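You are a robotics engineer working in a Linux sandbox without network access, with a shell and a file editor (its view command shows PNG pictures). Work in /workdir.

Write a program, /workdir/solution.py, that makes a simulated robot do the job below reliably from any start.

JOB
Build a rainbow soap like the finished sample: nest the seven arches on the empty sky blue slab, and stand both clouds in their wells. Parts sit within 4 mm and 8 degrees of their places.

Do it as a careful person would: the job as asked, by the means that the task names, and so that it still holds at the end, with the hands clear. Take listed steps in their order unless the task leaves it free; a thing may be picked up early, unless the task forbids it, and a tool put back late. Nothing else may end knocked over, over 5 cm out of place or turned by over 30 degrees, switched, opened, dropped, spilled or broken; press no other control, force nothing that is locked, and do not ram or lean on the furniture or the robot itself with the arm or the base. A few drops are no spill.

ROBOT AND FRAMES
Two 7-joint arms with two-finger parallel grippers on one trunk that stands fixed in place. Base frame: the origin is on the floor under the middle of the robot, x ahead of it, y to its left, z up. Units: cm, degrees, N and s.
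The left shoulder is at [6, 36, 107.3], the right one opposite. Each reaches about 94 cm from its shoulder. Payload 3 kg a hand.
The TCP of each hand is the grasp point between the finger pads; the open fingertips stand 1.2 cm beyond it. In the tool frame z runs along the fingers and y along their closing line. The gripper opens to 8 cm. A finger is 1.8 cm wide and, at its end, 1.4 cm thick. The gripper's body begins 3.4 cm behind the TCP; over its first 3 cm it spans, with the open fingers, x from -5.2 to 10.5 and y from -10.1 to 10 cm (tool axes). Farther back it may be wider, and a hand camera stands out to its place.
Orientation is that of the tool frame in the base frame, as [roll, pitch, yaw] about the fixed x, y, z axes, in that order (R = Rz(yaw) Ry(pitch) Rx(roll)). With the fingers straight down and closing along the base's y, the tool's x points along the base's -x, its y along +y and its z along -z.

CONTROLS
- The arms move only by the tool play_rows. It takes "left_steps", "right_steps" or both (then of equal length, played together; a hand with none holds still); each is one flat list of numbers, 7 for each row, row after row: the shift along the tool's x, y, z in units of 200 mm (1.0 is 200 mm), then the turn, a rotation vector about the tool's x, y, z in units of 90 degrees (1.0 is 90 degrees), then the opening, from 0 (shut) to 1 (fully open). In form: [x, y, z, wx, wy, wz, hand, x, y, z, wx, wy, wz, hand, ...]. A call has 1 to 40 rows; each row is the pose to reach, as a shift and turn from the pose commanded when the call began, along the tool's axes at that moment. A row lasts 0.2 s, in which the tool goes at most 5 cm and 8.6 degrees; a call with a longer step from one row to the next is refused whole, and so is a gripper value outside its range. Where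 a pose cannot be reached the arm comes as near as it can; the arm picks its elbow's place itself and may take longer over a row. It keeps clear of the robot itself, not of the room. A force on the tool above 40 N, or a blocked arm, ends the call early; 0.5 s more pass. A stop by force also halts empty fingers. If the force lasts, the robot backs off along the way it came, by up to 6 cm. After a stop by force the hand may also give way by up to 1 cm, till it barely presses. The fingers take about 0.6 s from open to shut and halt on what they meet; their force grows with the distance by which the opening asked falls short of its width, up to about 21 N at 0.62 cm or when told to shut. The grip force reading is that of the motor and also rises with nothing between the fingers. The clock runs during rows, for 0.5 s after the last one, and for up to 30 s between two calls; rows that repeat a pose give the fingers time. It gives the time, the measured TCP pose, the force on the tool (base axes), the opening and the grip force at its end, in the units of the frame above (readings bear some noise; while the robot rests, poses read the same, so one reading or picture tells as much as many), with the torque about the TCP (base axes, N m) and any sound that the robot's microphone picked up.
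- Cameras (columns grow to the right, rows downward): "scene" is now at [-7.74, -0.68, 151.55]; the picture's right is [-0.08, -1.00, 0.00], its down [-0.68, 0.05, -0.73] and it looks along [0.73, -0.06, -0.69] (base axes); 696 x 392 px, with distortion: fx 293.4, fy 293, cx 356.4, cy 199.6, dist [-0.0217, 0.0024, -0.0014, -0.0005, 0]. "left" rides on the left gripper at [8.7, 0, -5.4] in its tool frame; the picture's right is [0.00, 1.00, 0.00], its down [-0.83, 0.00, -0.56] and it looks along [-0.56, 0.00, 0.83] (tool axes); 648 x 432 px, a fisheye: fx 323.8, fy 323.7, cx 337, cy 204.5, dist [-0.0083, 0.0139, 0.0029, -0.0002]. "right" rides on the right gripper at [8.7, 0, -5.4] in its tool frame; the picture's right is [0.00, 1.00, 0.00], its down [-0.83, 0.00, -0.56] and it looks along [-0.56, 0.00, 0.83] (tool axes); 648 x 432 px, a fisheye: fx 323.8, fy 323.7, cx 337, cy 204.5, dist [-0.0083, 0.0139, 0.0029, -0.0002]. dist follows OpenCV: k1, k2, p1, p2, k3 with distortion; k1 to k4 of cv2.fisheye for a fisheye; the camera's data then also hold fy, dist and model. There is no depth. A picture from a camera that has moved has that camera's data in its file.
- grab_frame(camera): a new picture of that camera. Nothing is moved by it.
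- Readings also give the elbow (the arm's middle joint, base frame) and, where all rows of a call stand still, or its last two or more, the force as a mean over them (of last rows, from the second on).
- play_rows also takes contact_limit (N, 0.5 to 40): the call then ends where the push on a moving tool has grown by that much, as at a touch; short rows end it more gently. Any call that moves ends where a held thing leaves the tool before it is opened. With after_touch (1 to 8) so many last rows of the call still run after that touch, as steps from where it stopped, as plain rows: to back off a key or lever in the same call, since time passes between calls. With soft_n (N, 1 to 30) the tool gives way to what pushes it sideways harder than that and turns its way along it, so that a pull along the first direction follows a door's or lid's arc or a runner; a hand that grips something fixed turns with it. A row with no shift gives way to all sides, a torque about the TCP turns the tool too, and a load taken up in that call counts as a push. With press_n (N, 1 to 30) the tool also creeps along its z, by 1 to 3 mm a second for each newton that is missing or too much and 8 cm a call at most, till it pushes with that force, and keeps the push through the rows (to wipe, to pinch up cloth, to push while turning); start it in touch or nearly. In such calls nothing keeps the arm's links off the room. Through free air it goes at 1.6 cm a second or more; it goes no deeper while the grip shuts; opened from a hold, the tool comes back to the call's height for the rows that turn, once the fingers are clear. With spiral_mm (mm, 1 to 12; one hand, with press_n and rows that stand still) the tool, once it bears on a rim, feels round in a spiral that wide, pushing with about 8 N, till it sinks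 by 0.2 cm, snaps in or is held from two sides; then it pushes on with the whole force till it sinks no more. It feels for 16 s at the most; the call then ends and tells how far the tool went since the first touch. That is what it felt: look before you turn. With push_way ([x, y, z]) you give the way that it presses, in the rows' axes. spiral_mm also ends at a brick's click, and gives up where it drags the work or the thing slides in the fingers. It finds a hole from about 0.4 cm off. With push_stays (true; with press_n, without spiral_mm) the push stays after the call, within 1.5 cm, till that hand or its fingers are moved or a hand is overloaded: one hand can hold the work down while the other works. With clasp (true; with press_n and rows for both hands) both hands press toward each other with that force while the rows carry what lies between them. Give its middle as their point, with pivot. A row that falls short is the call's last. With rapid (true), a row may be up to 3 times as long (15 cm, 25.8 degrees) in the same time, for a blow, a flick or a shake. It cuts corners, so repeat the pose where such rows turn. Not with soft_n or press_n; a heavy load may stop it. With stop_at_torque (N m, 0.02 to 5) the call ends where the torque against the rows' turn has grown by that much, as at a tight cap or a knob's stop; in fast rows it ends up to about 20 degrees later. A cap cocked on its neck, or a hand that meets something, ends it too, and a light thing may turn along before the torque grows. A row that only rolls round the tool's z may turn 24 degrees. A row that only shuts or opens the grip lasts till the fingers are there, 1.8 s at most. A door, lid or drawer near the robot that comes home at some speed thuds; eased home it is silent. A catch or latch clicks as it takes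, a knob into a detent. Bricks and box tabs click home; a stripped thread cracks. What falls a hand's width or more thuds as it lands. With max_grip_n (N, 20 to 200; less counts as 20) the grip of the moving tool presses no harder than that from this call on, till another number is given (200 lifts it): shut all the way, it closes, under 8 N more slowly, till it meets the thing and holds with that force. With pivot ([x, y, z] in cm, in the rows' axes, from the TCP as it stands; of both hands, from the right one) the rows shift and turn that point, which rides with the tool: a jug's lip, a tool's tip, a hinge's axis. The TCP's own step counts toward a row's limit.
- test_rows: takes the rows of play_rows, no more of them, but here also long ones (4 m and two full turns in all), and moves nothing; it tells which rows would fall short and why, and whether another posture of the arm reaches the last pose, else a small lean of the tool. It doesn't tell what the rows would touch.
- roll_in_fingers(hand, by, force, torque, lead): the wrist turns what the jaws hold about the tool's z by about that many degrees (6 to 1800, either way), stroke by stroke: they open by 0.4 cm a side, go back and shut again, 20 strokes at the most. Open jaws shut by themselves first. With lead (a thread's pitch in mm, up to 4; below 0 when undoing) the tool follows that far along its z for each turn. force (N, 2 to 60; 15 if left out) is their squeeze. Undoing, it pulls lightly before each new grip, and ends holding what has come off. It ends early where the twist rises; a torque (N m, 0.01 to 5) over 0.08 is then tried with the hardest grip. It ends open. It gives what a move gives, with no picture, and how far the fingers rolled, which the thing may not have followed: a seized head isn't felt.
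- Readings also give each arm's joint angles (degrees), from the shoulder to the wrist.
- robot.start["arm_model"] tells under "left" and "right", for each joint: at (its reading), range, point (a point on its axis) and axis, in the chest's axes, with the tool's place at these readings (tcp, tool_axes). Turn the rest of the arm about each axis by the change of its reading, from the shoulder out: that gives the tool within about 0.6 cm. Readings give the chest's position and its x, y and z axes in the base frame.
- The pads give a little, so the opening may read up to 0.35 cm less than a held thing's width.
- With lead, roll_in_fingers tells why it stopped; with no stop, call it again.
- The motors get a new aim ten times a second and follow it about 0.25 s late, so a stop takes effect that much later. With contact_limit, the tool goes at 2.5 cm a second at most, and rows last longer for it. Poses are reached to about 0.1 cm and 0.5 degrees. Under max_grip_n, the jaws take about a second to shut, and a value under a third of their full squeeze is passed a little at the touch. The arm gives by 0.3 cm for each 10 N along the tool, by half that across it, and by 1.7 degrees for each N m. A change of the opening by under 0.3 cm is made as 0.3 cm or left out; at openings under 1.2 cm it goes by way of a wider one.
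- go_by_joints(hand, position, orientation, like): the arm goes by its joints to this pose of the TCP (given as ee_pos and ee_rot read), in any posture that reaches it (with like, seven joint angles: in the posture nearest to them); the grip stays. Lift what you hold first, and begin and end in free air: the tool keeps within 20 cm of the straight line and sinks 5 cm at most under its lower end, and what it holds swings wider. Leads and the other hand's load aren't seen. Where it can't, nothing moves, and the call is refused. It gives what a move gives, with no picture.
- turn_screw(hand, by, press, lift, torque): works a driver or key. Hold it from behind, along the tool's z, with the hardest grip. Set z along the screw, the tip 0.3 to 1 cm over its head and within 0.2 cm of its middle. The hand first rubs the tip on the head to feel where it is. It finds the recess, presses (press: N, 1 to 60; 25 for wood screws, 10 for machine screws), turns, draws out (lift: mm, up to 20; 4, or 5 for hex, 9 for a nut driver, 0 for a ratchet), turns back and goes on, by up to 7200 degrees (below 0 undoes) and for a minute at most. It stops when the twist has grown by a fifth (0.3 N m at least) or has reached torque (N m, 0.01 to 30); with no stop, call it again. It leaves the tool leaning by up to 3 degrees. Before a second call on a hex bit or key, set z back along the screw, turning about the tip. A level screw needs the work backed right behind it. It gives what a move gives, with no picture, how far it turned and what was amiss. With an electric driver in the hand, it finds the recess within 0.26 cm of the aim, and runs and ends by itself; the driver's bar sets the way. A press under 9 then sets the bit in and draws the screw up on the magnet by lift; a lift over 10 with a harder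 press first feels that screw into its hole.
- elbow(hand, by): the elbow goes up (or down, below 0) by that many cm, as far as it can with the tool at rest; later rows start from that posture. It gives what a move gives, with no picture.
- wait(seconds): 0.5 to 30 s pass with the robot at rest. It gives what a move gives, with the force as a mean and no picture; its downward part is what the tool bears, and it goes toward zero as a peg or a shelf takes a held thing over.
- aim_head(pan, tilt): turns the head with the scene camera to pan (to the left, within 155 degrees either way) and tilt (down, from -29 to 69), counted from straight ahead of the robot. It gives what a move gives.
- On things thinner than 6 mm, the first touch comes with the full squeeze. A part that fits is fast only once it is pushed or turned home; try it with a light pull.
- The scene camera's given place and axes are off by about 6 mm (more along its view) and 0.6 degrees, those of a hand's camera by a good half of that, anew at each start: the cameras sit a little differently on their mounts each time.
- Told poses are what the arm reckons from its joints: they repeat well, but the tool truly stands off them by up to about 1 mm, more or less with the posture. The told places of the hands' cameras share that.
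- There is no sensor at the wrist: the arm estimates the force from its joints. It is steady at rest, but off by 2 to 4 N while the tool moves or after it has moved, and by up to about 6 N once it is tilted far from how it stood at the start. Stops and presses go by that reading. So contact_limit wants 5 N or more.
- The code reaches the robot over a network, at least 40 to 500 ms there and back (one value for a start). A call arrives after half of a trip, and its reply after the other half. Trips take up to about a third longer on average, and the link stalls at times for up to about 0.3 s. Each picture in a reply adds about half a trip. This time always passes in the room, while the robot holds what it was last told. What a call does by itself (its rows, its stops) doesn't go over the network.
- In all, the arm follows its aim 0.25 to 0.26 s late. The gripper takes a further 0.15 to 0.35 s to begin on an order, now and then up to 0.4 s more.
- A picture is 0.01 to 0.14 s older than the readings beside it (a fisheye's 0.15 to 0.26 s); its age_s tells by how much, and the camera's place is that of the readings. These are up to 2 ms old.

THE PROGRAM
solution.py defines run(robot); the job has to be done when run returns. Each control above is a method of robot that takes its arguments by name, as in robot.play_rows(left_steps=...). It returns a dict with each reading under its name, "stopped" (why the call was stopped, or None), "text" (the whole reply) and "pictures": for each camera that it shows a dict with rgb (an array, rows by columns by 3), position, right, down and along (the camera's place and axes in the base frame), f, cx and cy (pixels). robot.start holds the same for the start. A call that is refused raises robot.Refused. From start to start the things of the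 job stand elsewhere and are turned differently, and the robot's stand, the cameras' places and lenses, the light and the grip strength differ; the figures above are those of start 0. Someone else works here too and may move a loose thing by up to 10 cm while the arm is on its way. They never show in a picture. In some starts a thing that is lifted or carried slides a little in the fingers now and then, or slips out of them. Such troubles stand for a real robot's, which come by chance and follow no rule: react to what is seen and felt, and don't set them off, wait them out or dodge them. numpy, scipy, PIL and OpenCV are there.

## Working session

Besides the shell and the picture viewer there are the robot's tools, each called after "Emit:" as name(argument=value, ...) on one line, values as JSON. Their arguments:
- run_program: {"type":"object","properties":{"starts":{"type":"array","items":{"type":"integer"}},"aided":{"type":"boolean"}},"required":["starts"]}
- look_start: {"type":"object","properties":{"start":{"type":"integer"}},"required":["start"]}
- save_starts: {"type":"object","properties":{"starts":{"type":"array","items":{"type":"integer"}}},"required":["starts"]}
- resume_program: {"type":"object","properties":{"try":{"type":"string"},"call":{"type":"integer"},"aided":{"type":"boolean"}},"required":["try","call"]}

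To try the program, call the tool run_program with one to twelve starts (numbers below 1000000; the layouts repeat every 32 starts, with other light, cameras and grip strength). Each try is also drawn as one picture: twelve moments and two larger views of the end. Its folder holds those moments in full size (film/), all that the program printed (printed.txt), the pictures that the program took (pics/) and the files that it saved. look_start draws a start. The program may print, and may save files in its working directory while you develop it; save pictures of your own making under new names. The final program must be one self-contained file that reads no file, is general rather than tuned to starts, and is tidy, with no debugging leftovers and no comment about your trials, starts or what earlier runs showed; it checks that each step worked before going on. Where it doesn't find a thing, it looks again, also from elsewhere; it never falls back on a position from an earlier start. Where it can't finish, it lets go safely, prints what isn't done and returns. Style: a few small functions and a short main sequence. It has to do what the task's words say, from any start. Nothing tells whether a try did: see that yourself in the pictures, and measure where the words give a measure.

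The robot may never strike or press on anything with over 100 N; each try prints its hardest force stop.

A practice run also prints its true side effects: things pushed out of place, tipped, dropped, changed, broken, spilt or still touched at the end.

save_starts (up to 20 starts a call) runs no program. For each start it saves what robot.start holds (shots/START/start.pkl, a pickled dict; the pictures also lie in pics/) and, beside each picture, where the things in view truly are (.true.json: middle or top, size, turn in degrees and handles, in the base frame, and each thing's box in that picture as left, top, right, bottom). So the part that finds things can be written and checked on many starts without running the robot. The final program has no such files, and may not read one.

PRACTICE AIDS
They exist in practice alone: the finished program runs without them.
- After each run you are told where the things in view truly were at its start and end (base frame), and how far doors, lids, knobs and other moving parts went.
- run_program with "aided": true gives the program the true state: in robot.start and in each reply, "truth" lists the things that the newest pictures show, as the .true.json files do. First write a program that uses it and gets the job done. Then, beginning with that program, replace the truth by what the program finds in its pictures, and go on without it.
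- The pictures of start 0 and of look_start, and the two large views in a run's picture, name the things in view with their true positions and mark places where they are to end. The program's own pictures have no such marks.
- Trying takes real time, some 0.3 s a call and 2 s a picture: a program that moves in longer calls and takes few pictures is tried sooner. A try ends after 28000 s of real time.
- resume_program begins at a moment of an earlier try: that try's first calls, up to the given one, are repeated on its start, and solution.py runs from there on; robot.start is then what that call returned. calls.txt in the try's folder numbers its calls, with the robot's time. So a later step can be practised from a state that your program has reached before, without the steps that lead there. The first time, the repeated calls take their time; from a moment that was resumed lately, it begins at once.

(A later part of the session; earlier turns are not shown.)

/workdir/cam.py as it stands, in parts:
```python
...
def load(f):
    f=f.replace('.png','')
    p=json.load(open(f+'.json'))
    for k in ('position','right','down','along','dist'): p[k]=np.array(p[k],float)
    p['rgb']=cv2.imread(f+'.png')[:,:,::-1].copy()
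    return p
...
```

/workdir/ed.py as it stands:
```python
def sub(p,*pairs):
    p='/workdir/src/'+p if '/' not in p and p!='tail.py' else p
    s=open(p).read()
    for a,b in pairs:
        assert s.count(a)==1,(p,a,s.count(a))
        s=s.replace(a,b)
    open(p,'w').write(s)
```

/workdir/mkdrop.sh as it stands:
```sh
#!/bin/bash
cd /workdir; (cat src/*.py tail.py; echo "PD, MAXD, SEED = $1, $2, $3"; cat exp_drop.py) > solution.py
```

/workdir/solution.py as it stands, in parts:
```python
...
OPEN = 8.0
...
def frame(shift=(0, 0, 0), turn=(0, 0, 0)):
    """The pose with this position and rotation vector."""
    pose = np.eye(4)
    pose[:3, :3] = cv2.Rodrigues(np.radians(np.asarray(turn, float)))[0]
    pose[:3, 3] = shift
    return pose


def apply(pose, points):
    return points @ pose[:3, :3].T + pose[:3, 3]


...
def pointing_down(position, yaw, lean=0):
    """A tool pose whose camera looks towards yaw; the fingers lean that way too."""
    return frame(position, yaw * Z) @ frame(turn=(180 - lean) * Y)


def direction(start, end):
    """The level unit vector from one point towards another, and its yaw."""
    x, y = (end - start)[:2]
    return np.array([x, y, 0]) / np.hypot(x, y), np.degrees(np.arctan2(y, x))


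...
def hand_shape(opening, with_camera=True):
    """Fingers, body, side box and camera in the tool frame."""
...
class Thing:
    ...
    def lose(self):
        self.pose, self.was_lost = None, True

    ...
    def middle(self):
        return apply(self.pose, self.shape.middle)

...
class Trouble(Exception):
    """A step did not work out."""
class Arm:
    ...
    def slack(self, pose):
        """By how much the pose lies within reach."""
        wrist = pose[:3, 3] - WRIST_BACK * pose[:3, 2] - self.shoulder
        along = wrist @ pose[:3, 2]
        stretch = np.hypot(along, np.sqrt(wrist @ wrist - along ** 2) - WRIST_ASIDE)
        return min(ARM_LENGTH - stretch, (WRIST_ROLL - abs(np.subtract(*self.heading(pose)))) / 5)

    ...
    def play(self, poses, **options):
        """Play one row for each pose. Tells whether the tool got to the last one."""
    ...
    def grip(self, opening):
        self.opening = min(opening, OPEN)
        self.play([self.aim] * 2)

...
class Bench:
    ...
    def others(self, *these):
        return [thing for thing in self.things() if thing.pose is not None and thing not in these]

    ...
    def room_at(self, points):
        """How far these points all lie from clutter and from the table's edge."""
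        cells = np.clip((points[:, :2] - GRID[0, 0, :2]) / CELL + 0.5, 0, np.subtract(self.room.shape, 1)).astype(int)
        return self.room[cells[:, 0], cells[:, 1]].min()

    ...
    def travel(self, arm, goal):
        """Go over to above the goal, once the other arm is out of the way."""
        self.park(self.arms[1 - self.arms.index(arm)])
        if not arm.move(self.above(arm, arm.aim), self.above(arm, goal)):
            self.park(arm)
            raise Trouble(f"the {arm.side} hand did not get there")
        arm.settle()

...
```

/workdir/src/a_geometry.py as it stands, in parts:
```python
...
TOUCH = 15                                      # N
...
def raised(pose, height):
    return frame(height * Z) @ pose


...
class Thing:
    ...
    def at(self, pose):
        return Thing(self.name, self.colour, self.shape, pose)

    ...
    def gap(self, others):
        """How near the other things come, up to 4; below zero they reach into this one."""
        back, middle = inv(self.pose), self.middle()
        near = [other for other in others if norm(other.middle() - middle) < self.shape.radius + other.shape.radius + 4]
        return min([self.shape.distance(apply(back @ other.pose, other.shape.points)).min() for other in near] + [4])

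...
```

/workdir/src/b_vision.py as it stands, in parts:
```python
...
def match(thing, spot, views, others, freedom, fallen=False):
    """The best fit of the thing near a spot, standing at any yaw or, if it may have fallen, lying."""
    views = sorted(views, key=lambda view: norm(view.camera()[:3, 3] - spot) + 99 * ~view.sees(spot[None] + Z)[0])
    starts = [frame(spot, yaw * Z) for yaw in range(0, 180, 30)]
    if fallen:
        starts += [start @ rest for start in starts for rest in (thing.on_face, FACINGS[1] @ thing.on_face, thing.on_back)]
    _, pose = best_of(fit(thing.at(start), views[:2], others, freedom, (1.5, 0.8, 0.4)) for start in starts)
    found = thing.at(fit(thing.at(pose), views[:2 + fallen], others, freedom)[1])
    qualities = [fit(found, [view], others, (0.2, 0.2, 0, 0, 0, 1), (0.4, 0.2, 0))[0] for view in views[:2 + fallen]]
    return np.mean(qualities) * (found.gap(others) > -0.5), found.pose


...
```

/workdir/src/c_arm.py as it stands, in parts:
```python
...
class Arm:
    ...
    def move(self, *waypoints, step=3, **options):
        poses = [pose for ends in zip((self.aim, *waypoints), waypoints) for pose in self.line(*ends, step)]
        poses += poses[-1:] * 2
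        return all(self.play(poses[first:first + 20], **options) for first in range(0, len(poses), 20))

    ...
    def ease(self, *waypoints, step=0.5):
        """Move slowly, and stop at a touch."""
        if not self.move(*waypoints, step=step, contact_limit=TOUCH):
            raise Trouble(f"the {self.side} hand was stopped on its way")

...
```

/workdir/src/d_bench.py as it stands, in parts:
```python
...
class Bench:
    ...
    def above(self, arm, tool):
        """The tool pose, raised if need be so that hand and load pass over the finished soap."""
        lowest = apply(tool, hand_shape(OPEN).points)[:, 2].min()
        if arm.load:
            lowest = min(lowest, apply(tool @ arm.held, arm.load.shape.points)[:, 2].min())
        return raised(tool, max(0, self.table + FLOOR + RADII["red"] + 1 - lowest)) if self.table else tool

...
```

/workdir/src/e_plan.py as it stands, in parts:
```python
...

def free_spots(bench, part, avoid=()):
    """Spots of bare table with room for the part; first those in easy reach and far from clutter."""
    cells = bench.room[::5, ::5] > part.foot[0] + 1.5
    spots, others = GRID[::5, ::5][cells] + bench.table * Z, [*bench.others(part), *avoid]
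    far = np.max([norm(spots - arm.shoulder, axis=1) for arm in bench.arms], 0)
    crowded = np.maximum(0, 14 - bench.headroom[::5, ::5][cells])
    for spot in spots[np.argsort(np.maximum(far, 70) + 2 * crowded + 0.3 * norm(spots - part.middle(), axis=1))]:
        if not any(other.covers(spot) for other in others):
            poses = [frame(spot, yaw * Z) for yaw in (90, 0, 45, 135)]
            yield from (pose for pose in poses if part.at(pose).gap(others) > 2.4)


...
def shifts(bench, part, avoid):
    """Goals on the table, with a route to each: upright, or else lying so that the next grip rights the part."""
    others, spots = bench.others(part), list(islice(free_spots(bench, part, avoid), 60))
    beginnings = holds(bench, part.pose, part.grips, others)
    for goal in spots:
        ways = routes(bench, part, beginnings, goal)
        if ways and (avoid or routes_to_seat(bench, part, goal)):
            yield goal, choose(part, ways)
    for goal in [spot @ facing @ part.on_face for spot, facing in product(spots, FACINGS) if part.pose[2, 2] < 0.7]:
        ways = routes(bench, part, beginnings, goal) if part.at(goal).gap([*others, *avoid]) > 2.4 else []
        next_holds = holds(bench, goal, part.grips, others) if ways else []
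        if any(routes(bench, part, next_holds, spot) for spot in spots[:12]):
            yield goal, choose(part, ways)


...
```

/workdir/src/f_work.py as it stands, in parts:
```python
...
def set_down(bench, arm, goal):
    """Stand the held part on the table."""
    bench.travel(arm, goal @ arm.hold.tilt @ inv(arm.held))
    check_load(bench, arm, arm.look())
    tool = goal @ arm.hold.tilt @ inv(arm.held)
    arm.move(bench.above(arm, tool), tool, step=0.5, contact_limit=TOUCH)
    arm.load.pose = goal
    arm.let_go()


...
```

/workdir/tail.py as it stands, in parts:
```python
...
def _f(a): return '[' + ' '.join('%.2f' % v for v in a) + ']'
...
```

View /workdir/v/a.png

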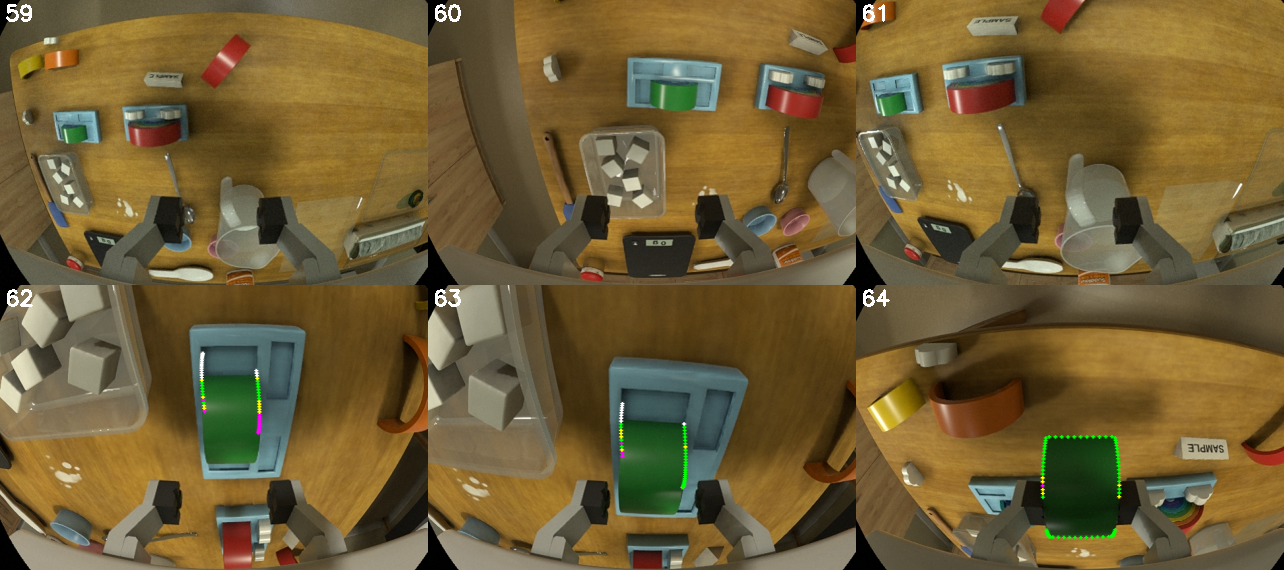

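```bash
cd /workdir && python3 - <<'EOF'
from ed import sub
sub('b_vision.py',("""    return np.mean(qualities) * (found.gap(others) > -0.5), found.pose
""","""    return np.mean(qualities) * all(min(found.gap([other]), other.gap([found])) > -0.5 for other in others), found.pose
"""))
sub('e_plan.py',('''def free_spots(''','''def has_room(part, pose, others):
    """Whether the part can come down to this pose with room all round."""
    return all(part.at(raised(pose, height)).gap(others) > 2.4 for height in (0, 2.5))


def free_spots('''),
("if part.at(pose).gap(others) > 2.4)","if has_room(part, pose, others))"),
("if part.at(goal).gap([*others, *avoid]) > 2.4 else []","if has_room(part, goal, [*others, *avoid]) else []"))
sub('f_work.py',("""    arm.move(bench.above(arm, tool), tool, step=0.5, contact_limit=TOUCH)
    arm.load.pose = goal
""","""    arm.ease(bench.above(arm, tool), tool)
    arm.load.pose = goal
"""))
EOF
./mkdrop.sh 0.4 4 2
```

```text
(no output)
```

Emit:
run_program(starts=[17,19,21], aided=true)

```text
start 17: the program ran to its end; ended at 542 s after 263 calls; force stops 0; side effects: none; picture: runs/025_start17/film.png
truly, at the start (base frame, cm): sky blue soap slab middle [69.1, -7.3, 77.1], turned -93.0 degrees; purple soap arch middle [50.7, -17.7, 76.7], turned 118.0 degrees; blue soap arch middle [60.2, 1.2, 77.0], turned -78.0 degrees; teal soap arch middle [70.6, -26.0, 77.4], turned 147.0 degrees; green soap arch middle [51.6, 4.6, 77.7], turned -91.0 degrees; yellow soap arch middle [58.8, -28.4, 78.0], turned -156.0 degrees; orange soap arch middle [52.8, -8.1, 78.4], turned -92.0 degrees; red soap arch middle [61.4, 26.4, 78.7], turned 41.0 degrees; soap cloud middle [62.2, -4.9, 77.3], turned -97.0 degrees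; soap cloud middle [57.9, -16.4, 77.3], turned -75.0 degrees; sample sign middle [59.0, 11.3, 77.1], turned -92.0 degrees; soap base cube middle [78.9, -21.0, 77.8], turned 5.0 degrees; finished rainbow soap middle [70.3, 11.8, 79.4], turned -87.0 degrees; soap base cube middle [80.0, -16.1, 77.8], turned -28.0 degrees; soap base cube middle [82.9, -20.3, 77.8], turned 33.0 degrees; soap cube tub middle [84.5, -18.0, 78.2], turned 3.0 degrees
truly, at the end (base frame, cm): sky blue soap slab middle [67.9, -7.2, 77.1], turned -93.0 degrees; purple soap arch middle [69.1, -7.3, 78.1], turned 87.0 degrees; blue soap arch middle [69.1, -7.3, 78.4], turned -93.0 degrees; teal soap arch middle [69.1, -7.3, 78.8], turned -93.0 degrees; green soap arch middle [69.0, -7.3, 79.1], turned -93.0 degrees; yellow soap arch middle [69.1, -7.3, 79.4], turned -93.0 degrees; orange soap arch middle [69.1, -7.2, 79.8], turned -93.0 degrees; red soap arch middle [69.0, -7.2, 80.1], turned 87.0 degrees; soap cloud middle [65.9, -3.4, 78.7], turned -93.0 degrees; soap cloud middle [65.5, -10.7, 78.7], turned -93.0 degrees
168 Trouble: DROP green arch at [69.81 -7.40 83.78].
241 Trouble: DROP yellow arch at [68.39 -9.96 83.80].
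299 Trouble: DROP yellow arch at [60.89 -1.61 83.93].
329 Trouble: DROP yellow arch at [59.66 -0.62 83.75].
542 cpu 76 elbow 116.31 [11, -32, -16, 145, -9, 66, 2, -22, -31, 14, 145, 8, 66, -13]

start 19: the program ran to its end; ended at 553 s after 261 calls; force stops 0; side effects: none; picture: runs/025_start19/film.png
truly, at the start (base frame, cm): sky blue soap slab middle [74.9, -7.7, 77.1], turned -86.0 degrees; purple soap arch middle [73.8, -26.4, 76.7], turned 150.0 degrees; blue soap arch middle [65.7, -22.0, 77.0], turned -131.0 degrees; teal soap arch middle [66.3, -13.7, 77.4], turned -105.0 degrees; green soap arch middle [60.1, -0.7, 77.7], turned -90.0 degrees; yellow soap arch middle [57.0, -23.8, 78.0], turned 100.0 degrees; orange soap arch middle [58.7, -11.8, 78.4], turned -89.0 degrees; red soap arch middle [60.6, 11.6, 78.7], turned -122.0 degrees; soap cloud middle [67.9, -5.0, 77.3], turned -85.0 degrees; soap cloud middle [74.0, -19.1, 77.3], turned -22.0 degrees; sample sign middle [68.0, 11.5, 77.1], turned -90.0 degrees; finished rainbow soap middle [74.2, 9.5, 79.4], turned -90.0 degrees; pouring jug middle [92.5, 27.0, 83.2], turned -155.0 degrees; soap base cube middle [83.9, -21.0, 77.8], turned 5.0 degrees
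truly, at the end (base frame, cm): sky blue soap slab middle [73.3, -7.9, 77.1], turned -85.0 degrees; purple soap arch middle [74.5, -7.8, 78.1], turned -85.0 degrees; blue soap arch middle [74.5, -7.9, 78.4], turned -85.0 degrees; teal soap arch middle [74.5, -7.8, 78.8], turned -85.0 degrees; green soap arch middle [74.5, -7.8, 79.1], turned -85.0 degrees; yellow soap arch middle [74.5, -7.8, 79.4], turned 95.0 degrees; orange soap arch middle [74.5, -7.8, 79.8], turned -85.0 degrees; red soap arch middle [74.4, -7.8, 80.1], turned -85.0 degrees; soap cloud middle [70.8, -4.4, 78.7], turned -85.0 degrees; soap cloud middle [71.5, -11.7, 78.7], turned -84.0 degrees
117 Trouble: DROP blue arch at [75.79 -7.58 83.74].
273 Trouble: DROP orange arch at [58.61 -11.74 83.74].
373 Trouble: the orange arch is not where it was.
553 cpu 75 elbow 111.2 [15, -32, -19, 145, -11, 66, 3, 0, -31, -5, 145, -3, 65, -4]

start 21: the program ran to its end; ended at 857 s after 327 calls; force stops 0; side effects: none; picture: runs/025_start21/film.png
truly, at the start (base frame, cm): sky blue soap slab middle [84.3, -1.6, 77.1], turned -88.0 degrees; purple soap arch middle [79.7, -21.9, 76.7], turned 52.0 degrees; blue soap arch middle [76.4, 1.3, 77.0], turned -71.0 degrees; teal soap arch middle [79.8, -13.7, 77.4], turned -112.0 degrees; green soap arch middle [71.1, 14.7, 77.7], turned -161.0 degrees; yellow soap arch middle [68.0, -21.6, 78.0], turned -86.0 degrees; orange soap arch middle [67.5, -2.9, 78.4], turned -115.0 degrees; red soap arch middle [71.2, 27.2, 78.7], turned 64.0 degrees; soap cloud middle [72.9, -20.8, 77.3], turned 73.0 degrees; soap cloud middle [73.6, -10.7, 77.3], turned 97.0 degrees; sample sign middle [78.0, 16.5, 77.1], turned -90.0 degrees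; finished rainbow soap middle [84.2, 14.5, 79.4], turned -90.0 degrees
truly, at the end (base frame, cm): sky blue soap slab middle [76.2, -4.8, 77.1], turned -89.0 degrees; blue soap arch middle [77.4, -4.7, 78.4], turned 91.0 degrees; teal soap arch middle [77.5, -4.8, 78.8], turned -89.0 degrees; green soap arch middle [77.4, -4.7, 79.1], turned -89.0 degrees; yellow soap arch middle [77.5, -4.8, 79.4], turned -88.0 degrees; orange soap arch middle [77.5, -4.7, 79.8], turned -88.0 degrees; red soap arch middle [77.5, -4.7, 80.1], turned 91.0 degrees; soap cloud middle [74.0, -1.1, 78.7], turned 91.0 degrees; soap cloud middle [74.2, -8.5, 78.7], turned 92.0 degrees
131 Trouble: the teal arch is not where it was.
258 Trouble: DROP cloud at [67.57 -0.95 83.75].
366 Trouble: DROP blue arch at [66.97 19.93 83.73].
418 Trouble: DROP blue arch at [78.41 -4.65 83.76].
509 Trouble: DROP teal arch at [78.42 -4.61 83.79].
856 cpu 75 elbow 107.9 [14, -32, -18, 145, -10, 66, 3, 10, -32, -15, 145, -9, 66, 1]
```

```bash
cd /workdir && cat > exp_tumble.py <<'EOF'


# ================= development only: deliberate tumbles
_seat = seat
def seat(bench, arm, facing):
    part = arm.load; index = bench.parts.index(part)
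    if index in PLAN:
        axis, angle = PLAN.pop(index)
        big = bench.parts[6].at(part.pose); big.foot = np.array([7., 7.])
        spots = [s for s in islice(free_spots(bench, big), 200) if arm.slack(pointing_down(s[:3, 3] + 8 * Z, 0)) > 10]
        spot = max(spots, key=lambda s: min(bench.room_at(s[None, :3, 3]), min(norm(o.middle() - s[:3, 3]) - o.shape.radius for o in bench.others(part))))[:3, 3]
        yaw = direction(arm.shoulder, spot)[1]
        tool = pointing_down(spot, yaw, angle) if axis == 'y' else pointing_down(spot, yaw - 90 * arm.sign) @ frame(turn=-arm.sign * angle * X)
        low = min(apply(tool, hand_shape(OPEN).points)[:, 2].min(), apply(tool @ arm.held, part.shape.points)[:, 2].min())
        tool = raised(tool, bench.table + 7 - low)
        bench.travel(arm, tool)
        arm.load = None; arm.grip(6); arm.play([arm.aim] * 5); part.lose()
        raise Trouble(f'TUMBLE {part.name} {axis} at {_f(spot)}')
    return _seat(bench, arm, facing)
EOF
cat > mktumble.sh <<'EOF'
#!/bin/bash
cd /workdir; (cat src/*.py tail.py; echo "PLAN = $1"; cat exp_tumble.py) > solution.py
EOF
chmod +x mktumble.sh; ./mktumble.sh "{0:('x',60), 2:('x',60), 5:('x',50), 7:('y',60)}"
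```

```text
(no output)
```

Emit:
run_program(starts=[10,11], aided=true)

```text
start 10: the program crashed; ended at 78 s after 27 calls; force stops 0; side effects: rb purple is still touched; picture: runs/026_start10/film.png
truly, at the start (base frame, cm): sky blue soap slab middle [73.9, -10.5, 77.1], turned -101.0 degrees; purple soap arch middle [65.5, -13.1, 76.7], turned 7.0 degrees; blue soap arch middle [66.1, 2.2, 77.0], turned -95.0 degrees; teal soap arch middle [65.9, -26.1, 77.4], turned -158.0 degrees; green soap arch middle [58.8, 1.7, 77.7], turned -85.0 degrees; yellow soap arch middle [58.6, -28.2, 78.0], turned -79.0 degrees; orange soap arch middle [57.4, -11.1, 78.4], turned -55.0 degrees; red soap arch middle [57.8, 14.7, 78.7], turned -92.0 degrees; soap cloud middle [72.8, 22.5, 77.3], turned 35.0 degrees; soap cloud middle [74.1, -21.3, 77.3], turned -16.0 degrees; sample sign middle [64.3, 15.2, 77.1], turned -111.0 degrees; finished rainbow soap middle [74.2, 9.5, 79.4], turned -90.0 degrees
truly, at the end (base frame, cm): sky blue soap slab middle [73.9, -10.5, 77.1], turned -101.0 degrees; purple soap arch middle [65.5, -13.1, 76.7], turned 7.0 degrees; blue soap arch middle [66.1, 2.2, 77.0], turned -95.0 degrees; teal soap arch middle [65.9, -26.1, 77.4], turned -158.0 degrees; green soap arch middle [58.8, 1.7, 77.7], turned -85.0 degrees; yellow soap arch middle [58.6, -28.2, 78.0], turned -79.0 degrees; orange soap arch middle [57.4, -11.1, 78.4], turned -55.0 degrees; red soap arch middle [57.8, 14.7, 78.7], turned -92.0 degrees; soap cloud middle [72.8, 22.5, 77.3], turned 35.0 degrees; soap cloud middle [74.1, -21.3, 77.3], turned -16.0 degrees; soap base cube middle [85.0, -16.1, 77.8], turned -28.0 degrees; soap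 base cube middle [83.9, -21.0, 77.8], turned 5.0 degrees; soap base cube middle [87.9, -20.3, 77.8], turned 33.0 degrees; finished rainbow soap middle [74.2, 9.5, 79.4], turned -90.0 degrees; soap cube tub middle [89.5, -18.0, 78.2], turned 3.0 degrees; soap base cube middle [91.0, -17.2, 77.8], turned 12.0 degrees
78 cpu 25 elbow 118.69 [10, -32, -14, 145, -8, 66, 1, 21, 40, 0, 106, 0, 34, 14]
Traceback (most recent call last):
  File "solution.py", line 1283, in run
    _run(_Robot(robot))
    ~~~~^^^^^^^^^^^^^^^
  File "solution.py", line 1225, in run
    build(bench)
    ~~~~~^^^^^^^
  File "solution.py", line 1203, in build
    add(bench, part)
    ~~~^^^^^^^^^^^^^
  File "solution.py", line 1163, in add
    return seat(bench, route.arm, route.goal_facing)
  File "solution.py", line 1299, in seat
    spot = max(spots, key=lambda s: min(bench.room_at(s[None, :3, 3]), min(norm(o.middle() - s[:3, 3]) - o.shape.radius for o in bench.others(part))))[:3, 3]
           ~~~^^^^^^^^^^^^^^^^^^^^^^^^^^^^^^^^^^^^^^^^^^^^^^^^^^^^^^^^^^^^^^^^^^^^^^^^^^^^^^^^^^^^^^^^^^^^^^^^^^^^^^^^^^^^^^^^^^^^^^^^^^^^^^^^^^^^^^^^
ValueError: max() iterable argument is empty

start 11: the program crashed; ended at 83 s after 29 calls; force stops 0; side effects: rb purple is still touched; picture: runs/026_start11/film.png
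truly, at the start (base frame, cm): sky blue soap slab middle [75.3, -2.1, 77.1], turned -88.0 degrees; purple soap arch middle [76.3, -13.3, 76.7], turned -9.0 degrees; blue soap arch middle [65.1, 13.9, 77.0], turned -104.0 degrees; teal soap arch middle [66.0, -18.8, 77.4], turned -88.0 degrees; green soap arch middle [57.7, 4.3, 77.7], turned -83.0 degrees; yellow soap arch middle [57.9, -10.7, 78.0], turned 169.0 degrees; orange soap arch middle [62.5, -3.7, 78.4], turned -11.0 degrees; red soap arch middle [59.3, 25.2, 78.7], turned -68.0 degrees; soap cloud middle [63.2, 5.6, 77.3], turned -109.0 degrees; soap cloud middle [58.9, 15.8, 77.3], turned 95.0 degrees; sample sign middle [68.0, 21.5, 77.1], turned -90.0 degrees; soap base cube middle [83.9, -11.0, 77.8], turned 5.0 degrees; finished rainbow soap middle [75.0, 15.4, 79.4], turned -88.0 degrees; soap base cube middle [85.0, -6.1, 77.8], turned -28.0 degrees; soap base cube middle [87.9, -10.3, 77.8], turned 33.0 degrees; soap cube tub middle [89.5, -8.0, 78.2], turned 3.0 degrees
truly, at the end (base frame, cm): sky blue soap slab middle [75.3, -2.1, 77.1], turned -88.0 degrees; purple soap arch middle [76.3, -13.3, 76.7], turned -9.0 degrees; blue soap arch middle [65.1, 13.9, 77.0], turned -104.0 degrees; teal soap arch middle [66.0, -18.8, 77.4], turned -88.0 degrees; green soap arch middle [57.7, 4.3, 77.7], turned -83.0 degrees; yellow soap arch middle [57.9, -10.7, 78.0], turned 169.0 degrees; orange soap arch middle [62.5, -3.7, 78.4], turned -11.0 degrees; red soap arch middle [59.3, 25.2, 78.7], turned -68.0 degrees; soap cloud middle [63.2, 5.6, 77.3], turned -109.0 degrees; soap cloud middle [58.9, 15.8, 77.3], turned 95.0 degrees; soap base cube middle [83.9, -11.0, 77.8], turned 5.0 degrees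; soap base cube middle [85.0, -6.1, 77.8], turned -28.0 degrees; soap base cube middle [87.9, -10.3, 77.8], turned 33.0 degrees; soap cube tub middle [89.5, -8.0, 78.2], turned 3.0 degrees; soap base cube middle [91.0, -7.2, 77.8], turned 12.0 degrees; soap base cube middle [94.9, -10.7, 77.8], turned -14.0 degrees
83 cpu 24 elbow 117.59 [10, -31, -14, 145, -8, 66, 1, 8, 57, 14, 75, -16, 50, -146]
Traceback (most recent call last):
  File "solution.py", line 1283, in run
    _run(_Robot(robot))
    ~~~~^^^^^^^^^^^^^^^
  File "solution.py", line 1225, in run
    build(bench)
    ~~~~~^^^^^^^
  File "solution.py", line 1203, in build
    add(bench, part)
    ~~~^^^^^^^^^^^^^
  File "solution.py", line 1163, in add
    return seat(bench, route.arm, route.goal_facing)
  File "solution.py", line 1299, in seat
    spot = max(spots, key=lambda s: min(bench.room_at(s[None, :3, 3]), min(norm(o.middle() - s[:3, 3]) - o.shape.radius for o in bench.others(part))))[:3, 3]
           ~~~^^^^^^^^^^^^^^^^^^^^^^^^^^^^^^^^^^^^^^^^^^^^^^^^^^^^^^^^^^^^^^^^^^^^^^^^^^^^^^^^^^^^^^^^^^^^^^^^^^^^^^^^^^^^^^^^^^^^^^^^^^^^^^^^^^^^^^^^
ValueError: max() iterable argument is empty
```

```bash
cd /workdir && python3 - <<'EOF'
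from ed import sub
sub('/workdir/exp_tumble.py',("""        big = bench.parts[6].at(part.pose); big.foot = np.array([7., 7.])
        spots = [s for s in islice(free_spots(bench, big), 200) if arm.slack(pointing_down(s[:3, 3] + 8 * Z, 0)) > 10]
""","""        spots = [s for s in islice(free_spots(bench, bench.parts[0]), 1500) if arm.slack(pointing_down(s[:3, 3] + 8 * Z, 0)) > 4]
"""),("min(bench.room_at(s[None, :3, 3]),","min(bench.room_at(s[None, :3, 3]) - 3,"))
EOF
./mktumble.sh "{0:('x',60), 2:('x',60), 5:('x',50), 7:('y',60)}"
```

```text
(no output)
```

Emit:
run_program(starts=[10,11], aided=true)

```text
start 10: the program ran to its end; ended at 1569 s after 754 calls; force stops 1, the hardest at 40 N; side effects: none; picture: runs/027_start10/film.png
truly, at the start (base frame, cm): sky blue soap slab middle [73.9, -10.5, 77.1], turned -101.0 degrees; purple soap arch middle [65.5, -13.1, 76.7], turned 7.0 degrees; blue soap arch middle [66.1, 2.2, 77.0], turned -95.0 degrees; teal soap arch middle [65.9, -26.1, 77.4], turned -158.0 degrees; green soap arch middle [58.8, 1.7, 77.7], turned -85.0 degrees; yellow soap arch middle [58.6, -28.2, 78.0], turned -79.0 degrees; orange soap arch middle [57.4, -11.1, 78.4], turned -55.0 degrees; red soap arch middle [57.8, 14.7, 78.7], turned -92.0 degrees; soap cloud middle [72.8, 22.5, 77.3], turned 35.0 degrees; soap cloud middle [74.1, -21.3, 77.3], turned -16.0 degrees; sample sign middle [64.3, 15.2, 77.1], turned -111.0 degrees; finished rainbow soap middle [74.2, 9.5, 79.4], turned -90.0 degrees
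truly, at the end (base frame, cm): sky blue soap slab middle [72.3, -10.5, 77.1], turned -101.0 degrees; purple soap arch middle [73.6, -10.7, 78.1], turned 79.0 degrees; blue soap arch middle [73.6, -10.8, 78.4], turned -101.0 degrees; teal soap arch middle [73.5, -10.8, 78.8], turned -101.0 degrees; green soap arch middle [73.6, -10.7, 79.1], turned -101.0 degrees; yellow soap arch middle [73.6, -10.7, 79.4], turned -101.0 degrees; orange soap arch middle [73.6, -10.7, 79.8], turned -101.0 degrees; red soap arch middle [73.6, -10.7, 80.1], turned -101.0 degrees; soap cloud middle [69.5, -13.7, 78.7], turned 79.0 degrees; soap cloud middle [70.9, -6.4, 78.7], turned -101.0 degrees
92 Trouble: TUMBLE purple arch x at [61.00 -20.00 76.02].
189 Trouble: TUMBLE teal arch x at [63.00 -20.00 76.02].
307    TEXT right hand out of reach, approached as far as the arm can: row 6 (row 6: the arm is stretched; short by 0.2 cm and 4.0 degrees)
312 Trouble: the right hand did not get there.
340 Trouble: the teal arch is not where it was.
400 Trouble: the teal arch is not where it was.
460 Trouble: the teal arch is not where it was.
520 Trouble: the teal arch is not where it was.
580 Trouble: the teal arch is not where it was.
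640 Trouble: the teal arch is not where it was.
701 Trouble: the teal arch is not where it was.
760 Trouble: the teal arch is not where it was.
820 Trouble: the teal arch is not where it was.
1004 Trouble: TUMBLE orange arch x at [67.00 -24.00 76.02].
1120 Trouble: TUMBLE cloud y at [79.00 32.00 76.02].
1173    TEXT left hand out of reach, approached as far as the arm can: row 3 (row 3: joint 1 at its end (1 is at the shoulder); short by 1.7 cm and 8.0 deg
1181 Trouble: the left hand did not get there.
1266 Trouble: the cloud does not sit in its seat.
1303 Trouble: the cloud is not where it was.
1447    STOP stopped in row 1 (right hand): the force on the tool passed its limit at 40 [-1.10 1.20 0.00]
1447 Trouble: the right hand was stopped on its way.
1569 cpu 201 elbow 105.28 [17, -32, -21, 145, -12, 67, 4, -7, -30, 0, 145, 1, 65, -6]

start 11: the program ran to its end; ended at 336 s after 165 calls; force stops 0; side effects: none; picture: runs/027_start11/film.png
truly, at the start (base frame, cm): sky blue soap slab middle [75.3, -2.1, 77.1], turned -88.0 degrees; purple soap arch middle [76.3, -13.3, 76.7], turned -9.0 degrees; blue soap arch middle [65.1, 13.9, 77.0], turned -104.0 degrees; teal soap arch middle [66.0, -18.8, 77.4], turned -88.0 degrees; green soap arch middle [57.7, 4.3, 77.7], turned -83.0 degrees; yellow soap arch middle [57.9, -10.7, 78.0], turned 169.0 degrees; orange soap arch middle [62.5, -3.7, 78.4], turned -11.0 degrees; red soap arch middle [59.3, 25.2, 78.7], turned -68.0 degrees; soap cloud middle [63.2, 5.6, 77.3], turned -109.0 degrees; soap cloud middle [58.9, 15.8, 77.3], turned 95.0 degrees; sample sign middle [68.0, 21.5, 77.1], turned -90.0 degrees; soap base cube middle [83.9, -11.0, 77.8], turned 5.0 degrees; finished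 rainbow soap middle [75.0, 15.4, 79.4], turned -88.0 degrees; soap base cube middle [85.0, -6.1, 77.8], turned -28.0 degrees; soap base cube middle [87.9, -10.3, 77.8], turned 33.0 degrees; soap cube tub middle [89.5, -8.0, 78.2], turned 3.0 degrees
truly, at the end (base frame, cm): sky blue soap slab middle [75.2, -2.3, 77.1], turned -88.0 degrees; purple soap arch middle [68.7, -17.9, 76.8], turned 180.0 degrees; blue soap arch middle [65.1, 13.9, 77.0], turned -104.0 degrees; teal soap arch middle [65.9, -18.8, 77.4], turned -88.0 degrees; green soap arch middle [57.7, 4.3, 77.7], turned -83.0 degrees; yellow soap arch middle [57.9, -10.7, 78.0], turned 169.0 degrees; orange soap arch middle [62.5, -3.7, 78.4], turned -11.0 degrees; red soap arch middle [59.3, 25.2, 78.7], turned -68.0 degrees; soap cloud middle [63.2, 5.6, 77.3], turned -109.0 degrees; soap cloud middle [58.9, 15.8, 77.3], turned 95.0 degrees; sample sign middle [68.0, 21.5, 77.1], turned -90.0 degrees
79 Trouble: the purple arch is not where it was.
118 Trouble: TUMBLE purple arch x at [75.00 -16.00 76.02].
149 Trouble: the purple arch is not where it was.
178 Trouble: the purple arch is not where it was.
231    STOP stopped in row 11 (right hand): the force on the tool changed by as much as [-1.00 -0.10 1.20]
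231 Trouble: the right hand was stopped on its way.
239 Trouble: there is no free spot for the purple arch.
244 Trouble: there is no free spot for the purple arch.
249 Trouble: there is no free spot for the purple arch.
253 Trouble: there is no free spot for the purple arch.
258 Trouble: there is no free spot for the purple arch.
263 Trouble: there is no free spot for the purple arch.
267 Trouble: there is no free spot for the purple arch.
272 Trouble: there is no free spot for the purple arch.
277 Trouble: there is no free spot for the purple arch.
281 Trouble: there is no free spot for the purple arch.
286 Trouble: there is no free spot for the purple arch.
291 Trouble: there is no free spot for the purple arch.
295 Trouble: there is no free spot for the purple arch.
300 Trouble: there is no free spot for the purple arch.
304 Trouble: there is no free spot for the purple arch.
336 Not done: the purple arch is not in its place.
336 Not done: the blue arch is not in its place.
336 Not done: the teal arch is not in its place.
336 Not done: the green arch is not in its place.
336 Not done: the yellow arch is not in its place.
336 Not done: the orange arch is not in its place.
336 Not done: the red arch is not in its place.
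336 Not done: the cloud is not in its place.
336 Not done: the cloud is not in its place.
336 cpu 46 elbow 109.29 [8, -31, -13, 145, -7, 66, 1, 21, -34, -24, 145, -14, 66, 6]
```

```bash
cd /workdir && f(){ grep -v "settle\| share \| seated \| routes " runs/$1/log.txt | awk -v a=$2 -v b=$3 '$1>=a && $1<=b' | cut -c1-150; echo; }; f 027_start10 189 401;  f 027_start11 118 232
```

```text
  189 ## Trouble: TUMBLE teal arch x at [63.00 -20.00 76.02].
  199 search teal arch q0.50 [70.05 -19.31 76.02] 148.1 err [0.35 -0.31 0.08] 1.1 tilt 171 []
  204 search teal arch q0.76 [70.03 -19.28 76.02] 147.6 err [0.33 -0.28 0.08] 0.6 tilt 171 []
  211 search teal arch q0.42 [69.71 -19.03 76.02] 146.9 err [0.01 -0.03 0.08] -0.1 tilt 171 []
  230 seek teal arch q0.82 [69.89 -19.08 78.54] 147.0 err [0.01 0.01 -0.10] 0.0 tilt 171 (np.float64(0.82),) v31
  230 shift cloud q0.00 [63.00 -4.00 76.02] 45.0 err [-11.30 17.40 -0.06] 61.0 tilt 0 (0.08, 'right', 0)
  244 locate cloud q0.72 [74.64 -21.52 76.02] -16.1 err [0.34 -0.12 -0.06] -0.1 tilt 0 v33
  248 locate cloud q0.94 [74.16 -21.41 76.02] -16.2 err [-0.14 -0.01 -0.06] -0.2 tilt 0 v34
  252 taken cloud q0.00 [74.17 -21.38 76.02] -16.1 err [-0.13 0.01 -0.06] -0.1 tilt 0 ('right', 1.36)
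  255 load cloud q0.87 [62.97 -4.07 83.78] 44.9 err [-0.04 -0.09 0.00] -0.1 tilt 0 [-0.03 -0.00 -0.05 0.09 -0.99 0.04] v35
  273 verify blue arch q0.99 [74.73 -10.90 77.24] -101.1 err [-0.07 -0.00 -0.13] -0.1 tilt 0 [0.06 0.05 -0.16 -0.12 -0.00 -0.11] v36
  273 shift teal arch q0.00 [65.96 -22.96 77.72] -135.0 err [-4.70 -3.00 0.42] 78.0 tilt 171 (5.59, 'right', 192)
  281 locate teal arch q0.98 [69.90 -19.05 78.54] -32.7 err [0.02 0.04 -0.10] 0.3 tilt 171 v39
  284 locate teal arch q0.85 [69.94 -19.02 78.54] -33.0 err [0.06 0.07 -0.10] 0.0 tilt 171 v40
  288 taken teal arch q0.00 [69.97 -19.04 78.54] -33.0 err [0.09 0.04 -0.11] -0.0 tilt 171 ('right', 5.38)
  296 load teal arch q0.18 [66.05 -23.07 85.54] -135.4 err [-0.00 -0.10 -0.06] 0.6 tilt 91 [0.03 -0.00 -0.13 0.00 -0.85 -0.49] v41
  303 shift teal arch q0.00 [63.00 -20.00 76.02] 45.0 err [-2.10 2.00 -8.22] 1.0 tilt 91 (4.04, 'right', 82)
  307 ##    TEXT right hand out of reach, approached as far as the arm can: row 6 (row 6: the arm is stretched; short by 0.2 cm and 4.0 degrees)
  312 ## Trouble: the right hand did not get there.
  334 verify blue arch q0.96 [74.70 -10.91 77.27] -101.1 err [-0.08 -0.02 -0.10] -0.1 tilt 0 [0.08 0.04 -0.14 -0.61 0.00 -0.08] v44
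  334 shift teal arch q0.00 [63.00 -20.00 76.02] 45.0 err [-2.20 2.10 -0.32] 1.0 tilt 90 (4.04, 'right', 82)
  340 locate teal arch q0.35 [65.85 -22.76 77.72] 53.1 err [-0.44 0.15 0.02] 9.1 tilt 90 v47
  340 ## Trouble: the teal arch is not where it was.
  350 search teal arch q0.33 [65.77 -23.02 76.02] 72.2 err [0.57 -0.92 -0.32] 28.2 tilt 90 []
  355 search teal arch q0.29 [65.10 -22.74 76.02] 60.0 err [-0.10 -0.64 -0.32] 16.0 tilt 90 []
  361 search teal arch q0.27 [65.70 -21.48 76.02] 60.4 err [0.50 0.62 -0.32] 16.4 tilt 90 []
  377 seek teal arch q0.67 [66.07 -23.06 77.54] -136.0 err [-0.07 0.02 -0.16] 0.0 tilt 90 (np.float64(0.83),) v55
  394 verify blue arch q0.97 [74.75 -10.91 77.25] -101.4 err [-0.06 -0.01 -0.12] -0.4 tilt 0 [0.06 0.06 -0.16 0.35 0.00 -0.43] v57
  394 shift teal arch q0.00 [63.00 -20.00 76.02] 45.0 err [-2.20 2.10 -0.32] 1.0 tilt 90 (4.22, 'right', 82)
  400 locate teal arch q0.42 [66.08 -23.12 77.54] 43.6 err [-0.06 -0.03 -0.16] -0.4 tilt 90 v60
  400 ## Trouble: the teal arch is not where it was.

  118 ## Trouble: TUMBLE purple arch x at [75.00 -16.00 76.02].
  128 search purple arch q0.77 [80.14 -19.11 76.02] 5.7 err [0.54 0.09 0.02] -0.3 tilt 171 []
  134 search purple arch q0.83 [80.13 -19.15 76.02] 6.6 err [0.53 0.05 0.02] 0.6 tilt 171 []
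  145 locate purple arch q0.50 [80.23 -19.25 76.02] 7.4 err [0.63 -0.05 0.02] 1.4 tilt 171 v18
  149 locate purple arch q0.21 [80.49 -19.30 76.02] 5.3 err [0.89 -0.10 0.02] -0.7 tilt 171 v19
  149 ## Trouble: the purple arch is not where it was.
  157 search purple arch q0.74 [80.15 -19.08 76.02] 5.6 err [0.55 0.12 0.02] -0.4 tilt 171 []
  163 search purple arch q0.86 [80.14 -19.14 76.02] 7.4 err [0.54 0.06 0.02] 1.4 tilt 171 []
  173 locate purple arch q0.50 [80.23 -19.24 76.02] 7.1 err [0.63 -0.04 0.02] 1.1 tilt 171 v24
  178 locate purple arch q0.16 [80.49 -19.28 76.02] 5.8 err [0.89 -0.08 0.02] -0.2 tilt 171 v25
  178 ## Trouble: the purple arch is not where it was.
  185 search purple arch q0.74 [80.15 -19.11 76.02] 6.4 err [0.55 0.09 0.02] 0.4 tilt 171 []
  191 search purple arch q0.82 [80.19 -19.14 76.02] 7.1 err [0.59 0.06 0.02] 1.1 tilt 171 []
  208 locate purple arch q0.46 [79.67 -19.34 76.02] -174.4 err [0.07 -0.14 0.02] -0.4 tilt 171 v30
  212 locate purple arch q0.61 [78.71 -19.37 76.02] -172.9 err [-0.89 -0.17 0.02] 1.1 tilt 171 v31
  217 taken purple arch q0.00 [78.72 -19.41 76.02] -173.0 err [-0.88 -0.21 0.02] 1.0 tilt 171 ('right', 3.37)
  221 load purple arch q0.55 [76.56 -3.01 84.67] 91.9 err [0.06 -0.11 0.87] -0.1 tilt 171 [1.06 0.00 -0.73 0.04 0.00 -0.25] v32
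  221 locate slab q1.00 [75.33 -2.12 76.02] -87.9 err [0.03 -0.02 0.02] 0.1 tilt 0 v32
  226 load purple arch q0.57 [76.50 -2.05 79.57] 92.1 err [-0.00 -0.05 0.87] 0.1 tilt 171 [-0.05 0.00 0.03 0.03 0.00 -0.26] v33
  226 locate slab q0.95 [75.36 -2.13 76.02] -87.9 err [0.06 -0.03 0.02] 0.1 tilt 0 v33
  228 force [-3.90 1.00 8.60]
  231 ##    STOP stopped in row 11 (right hand): the force on the tool changed by as much as [-1.00 -0.10 1.20]
  231 ## Trouble: the right hand was stopped on its way.
```

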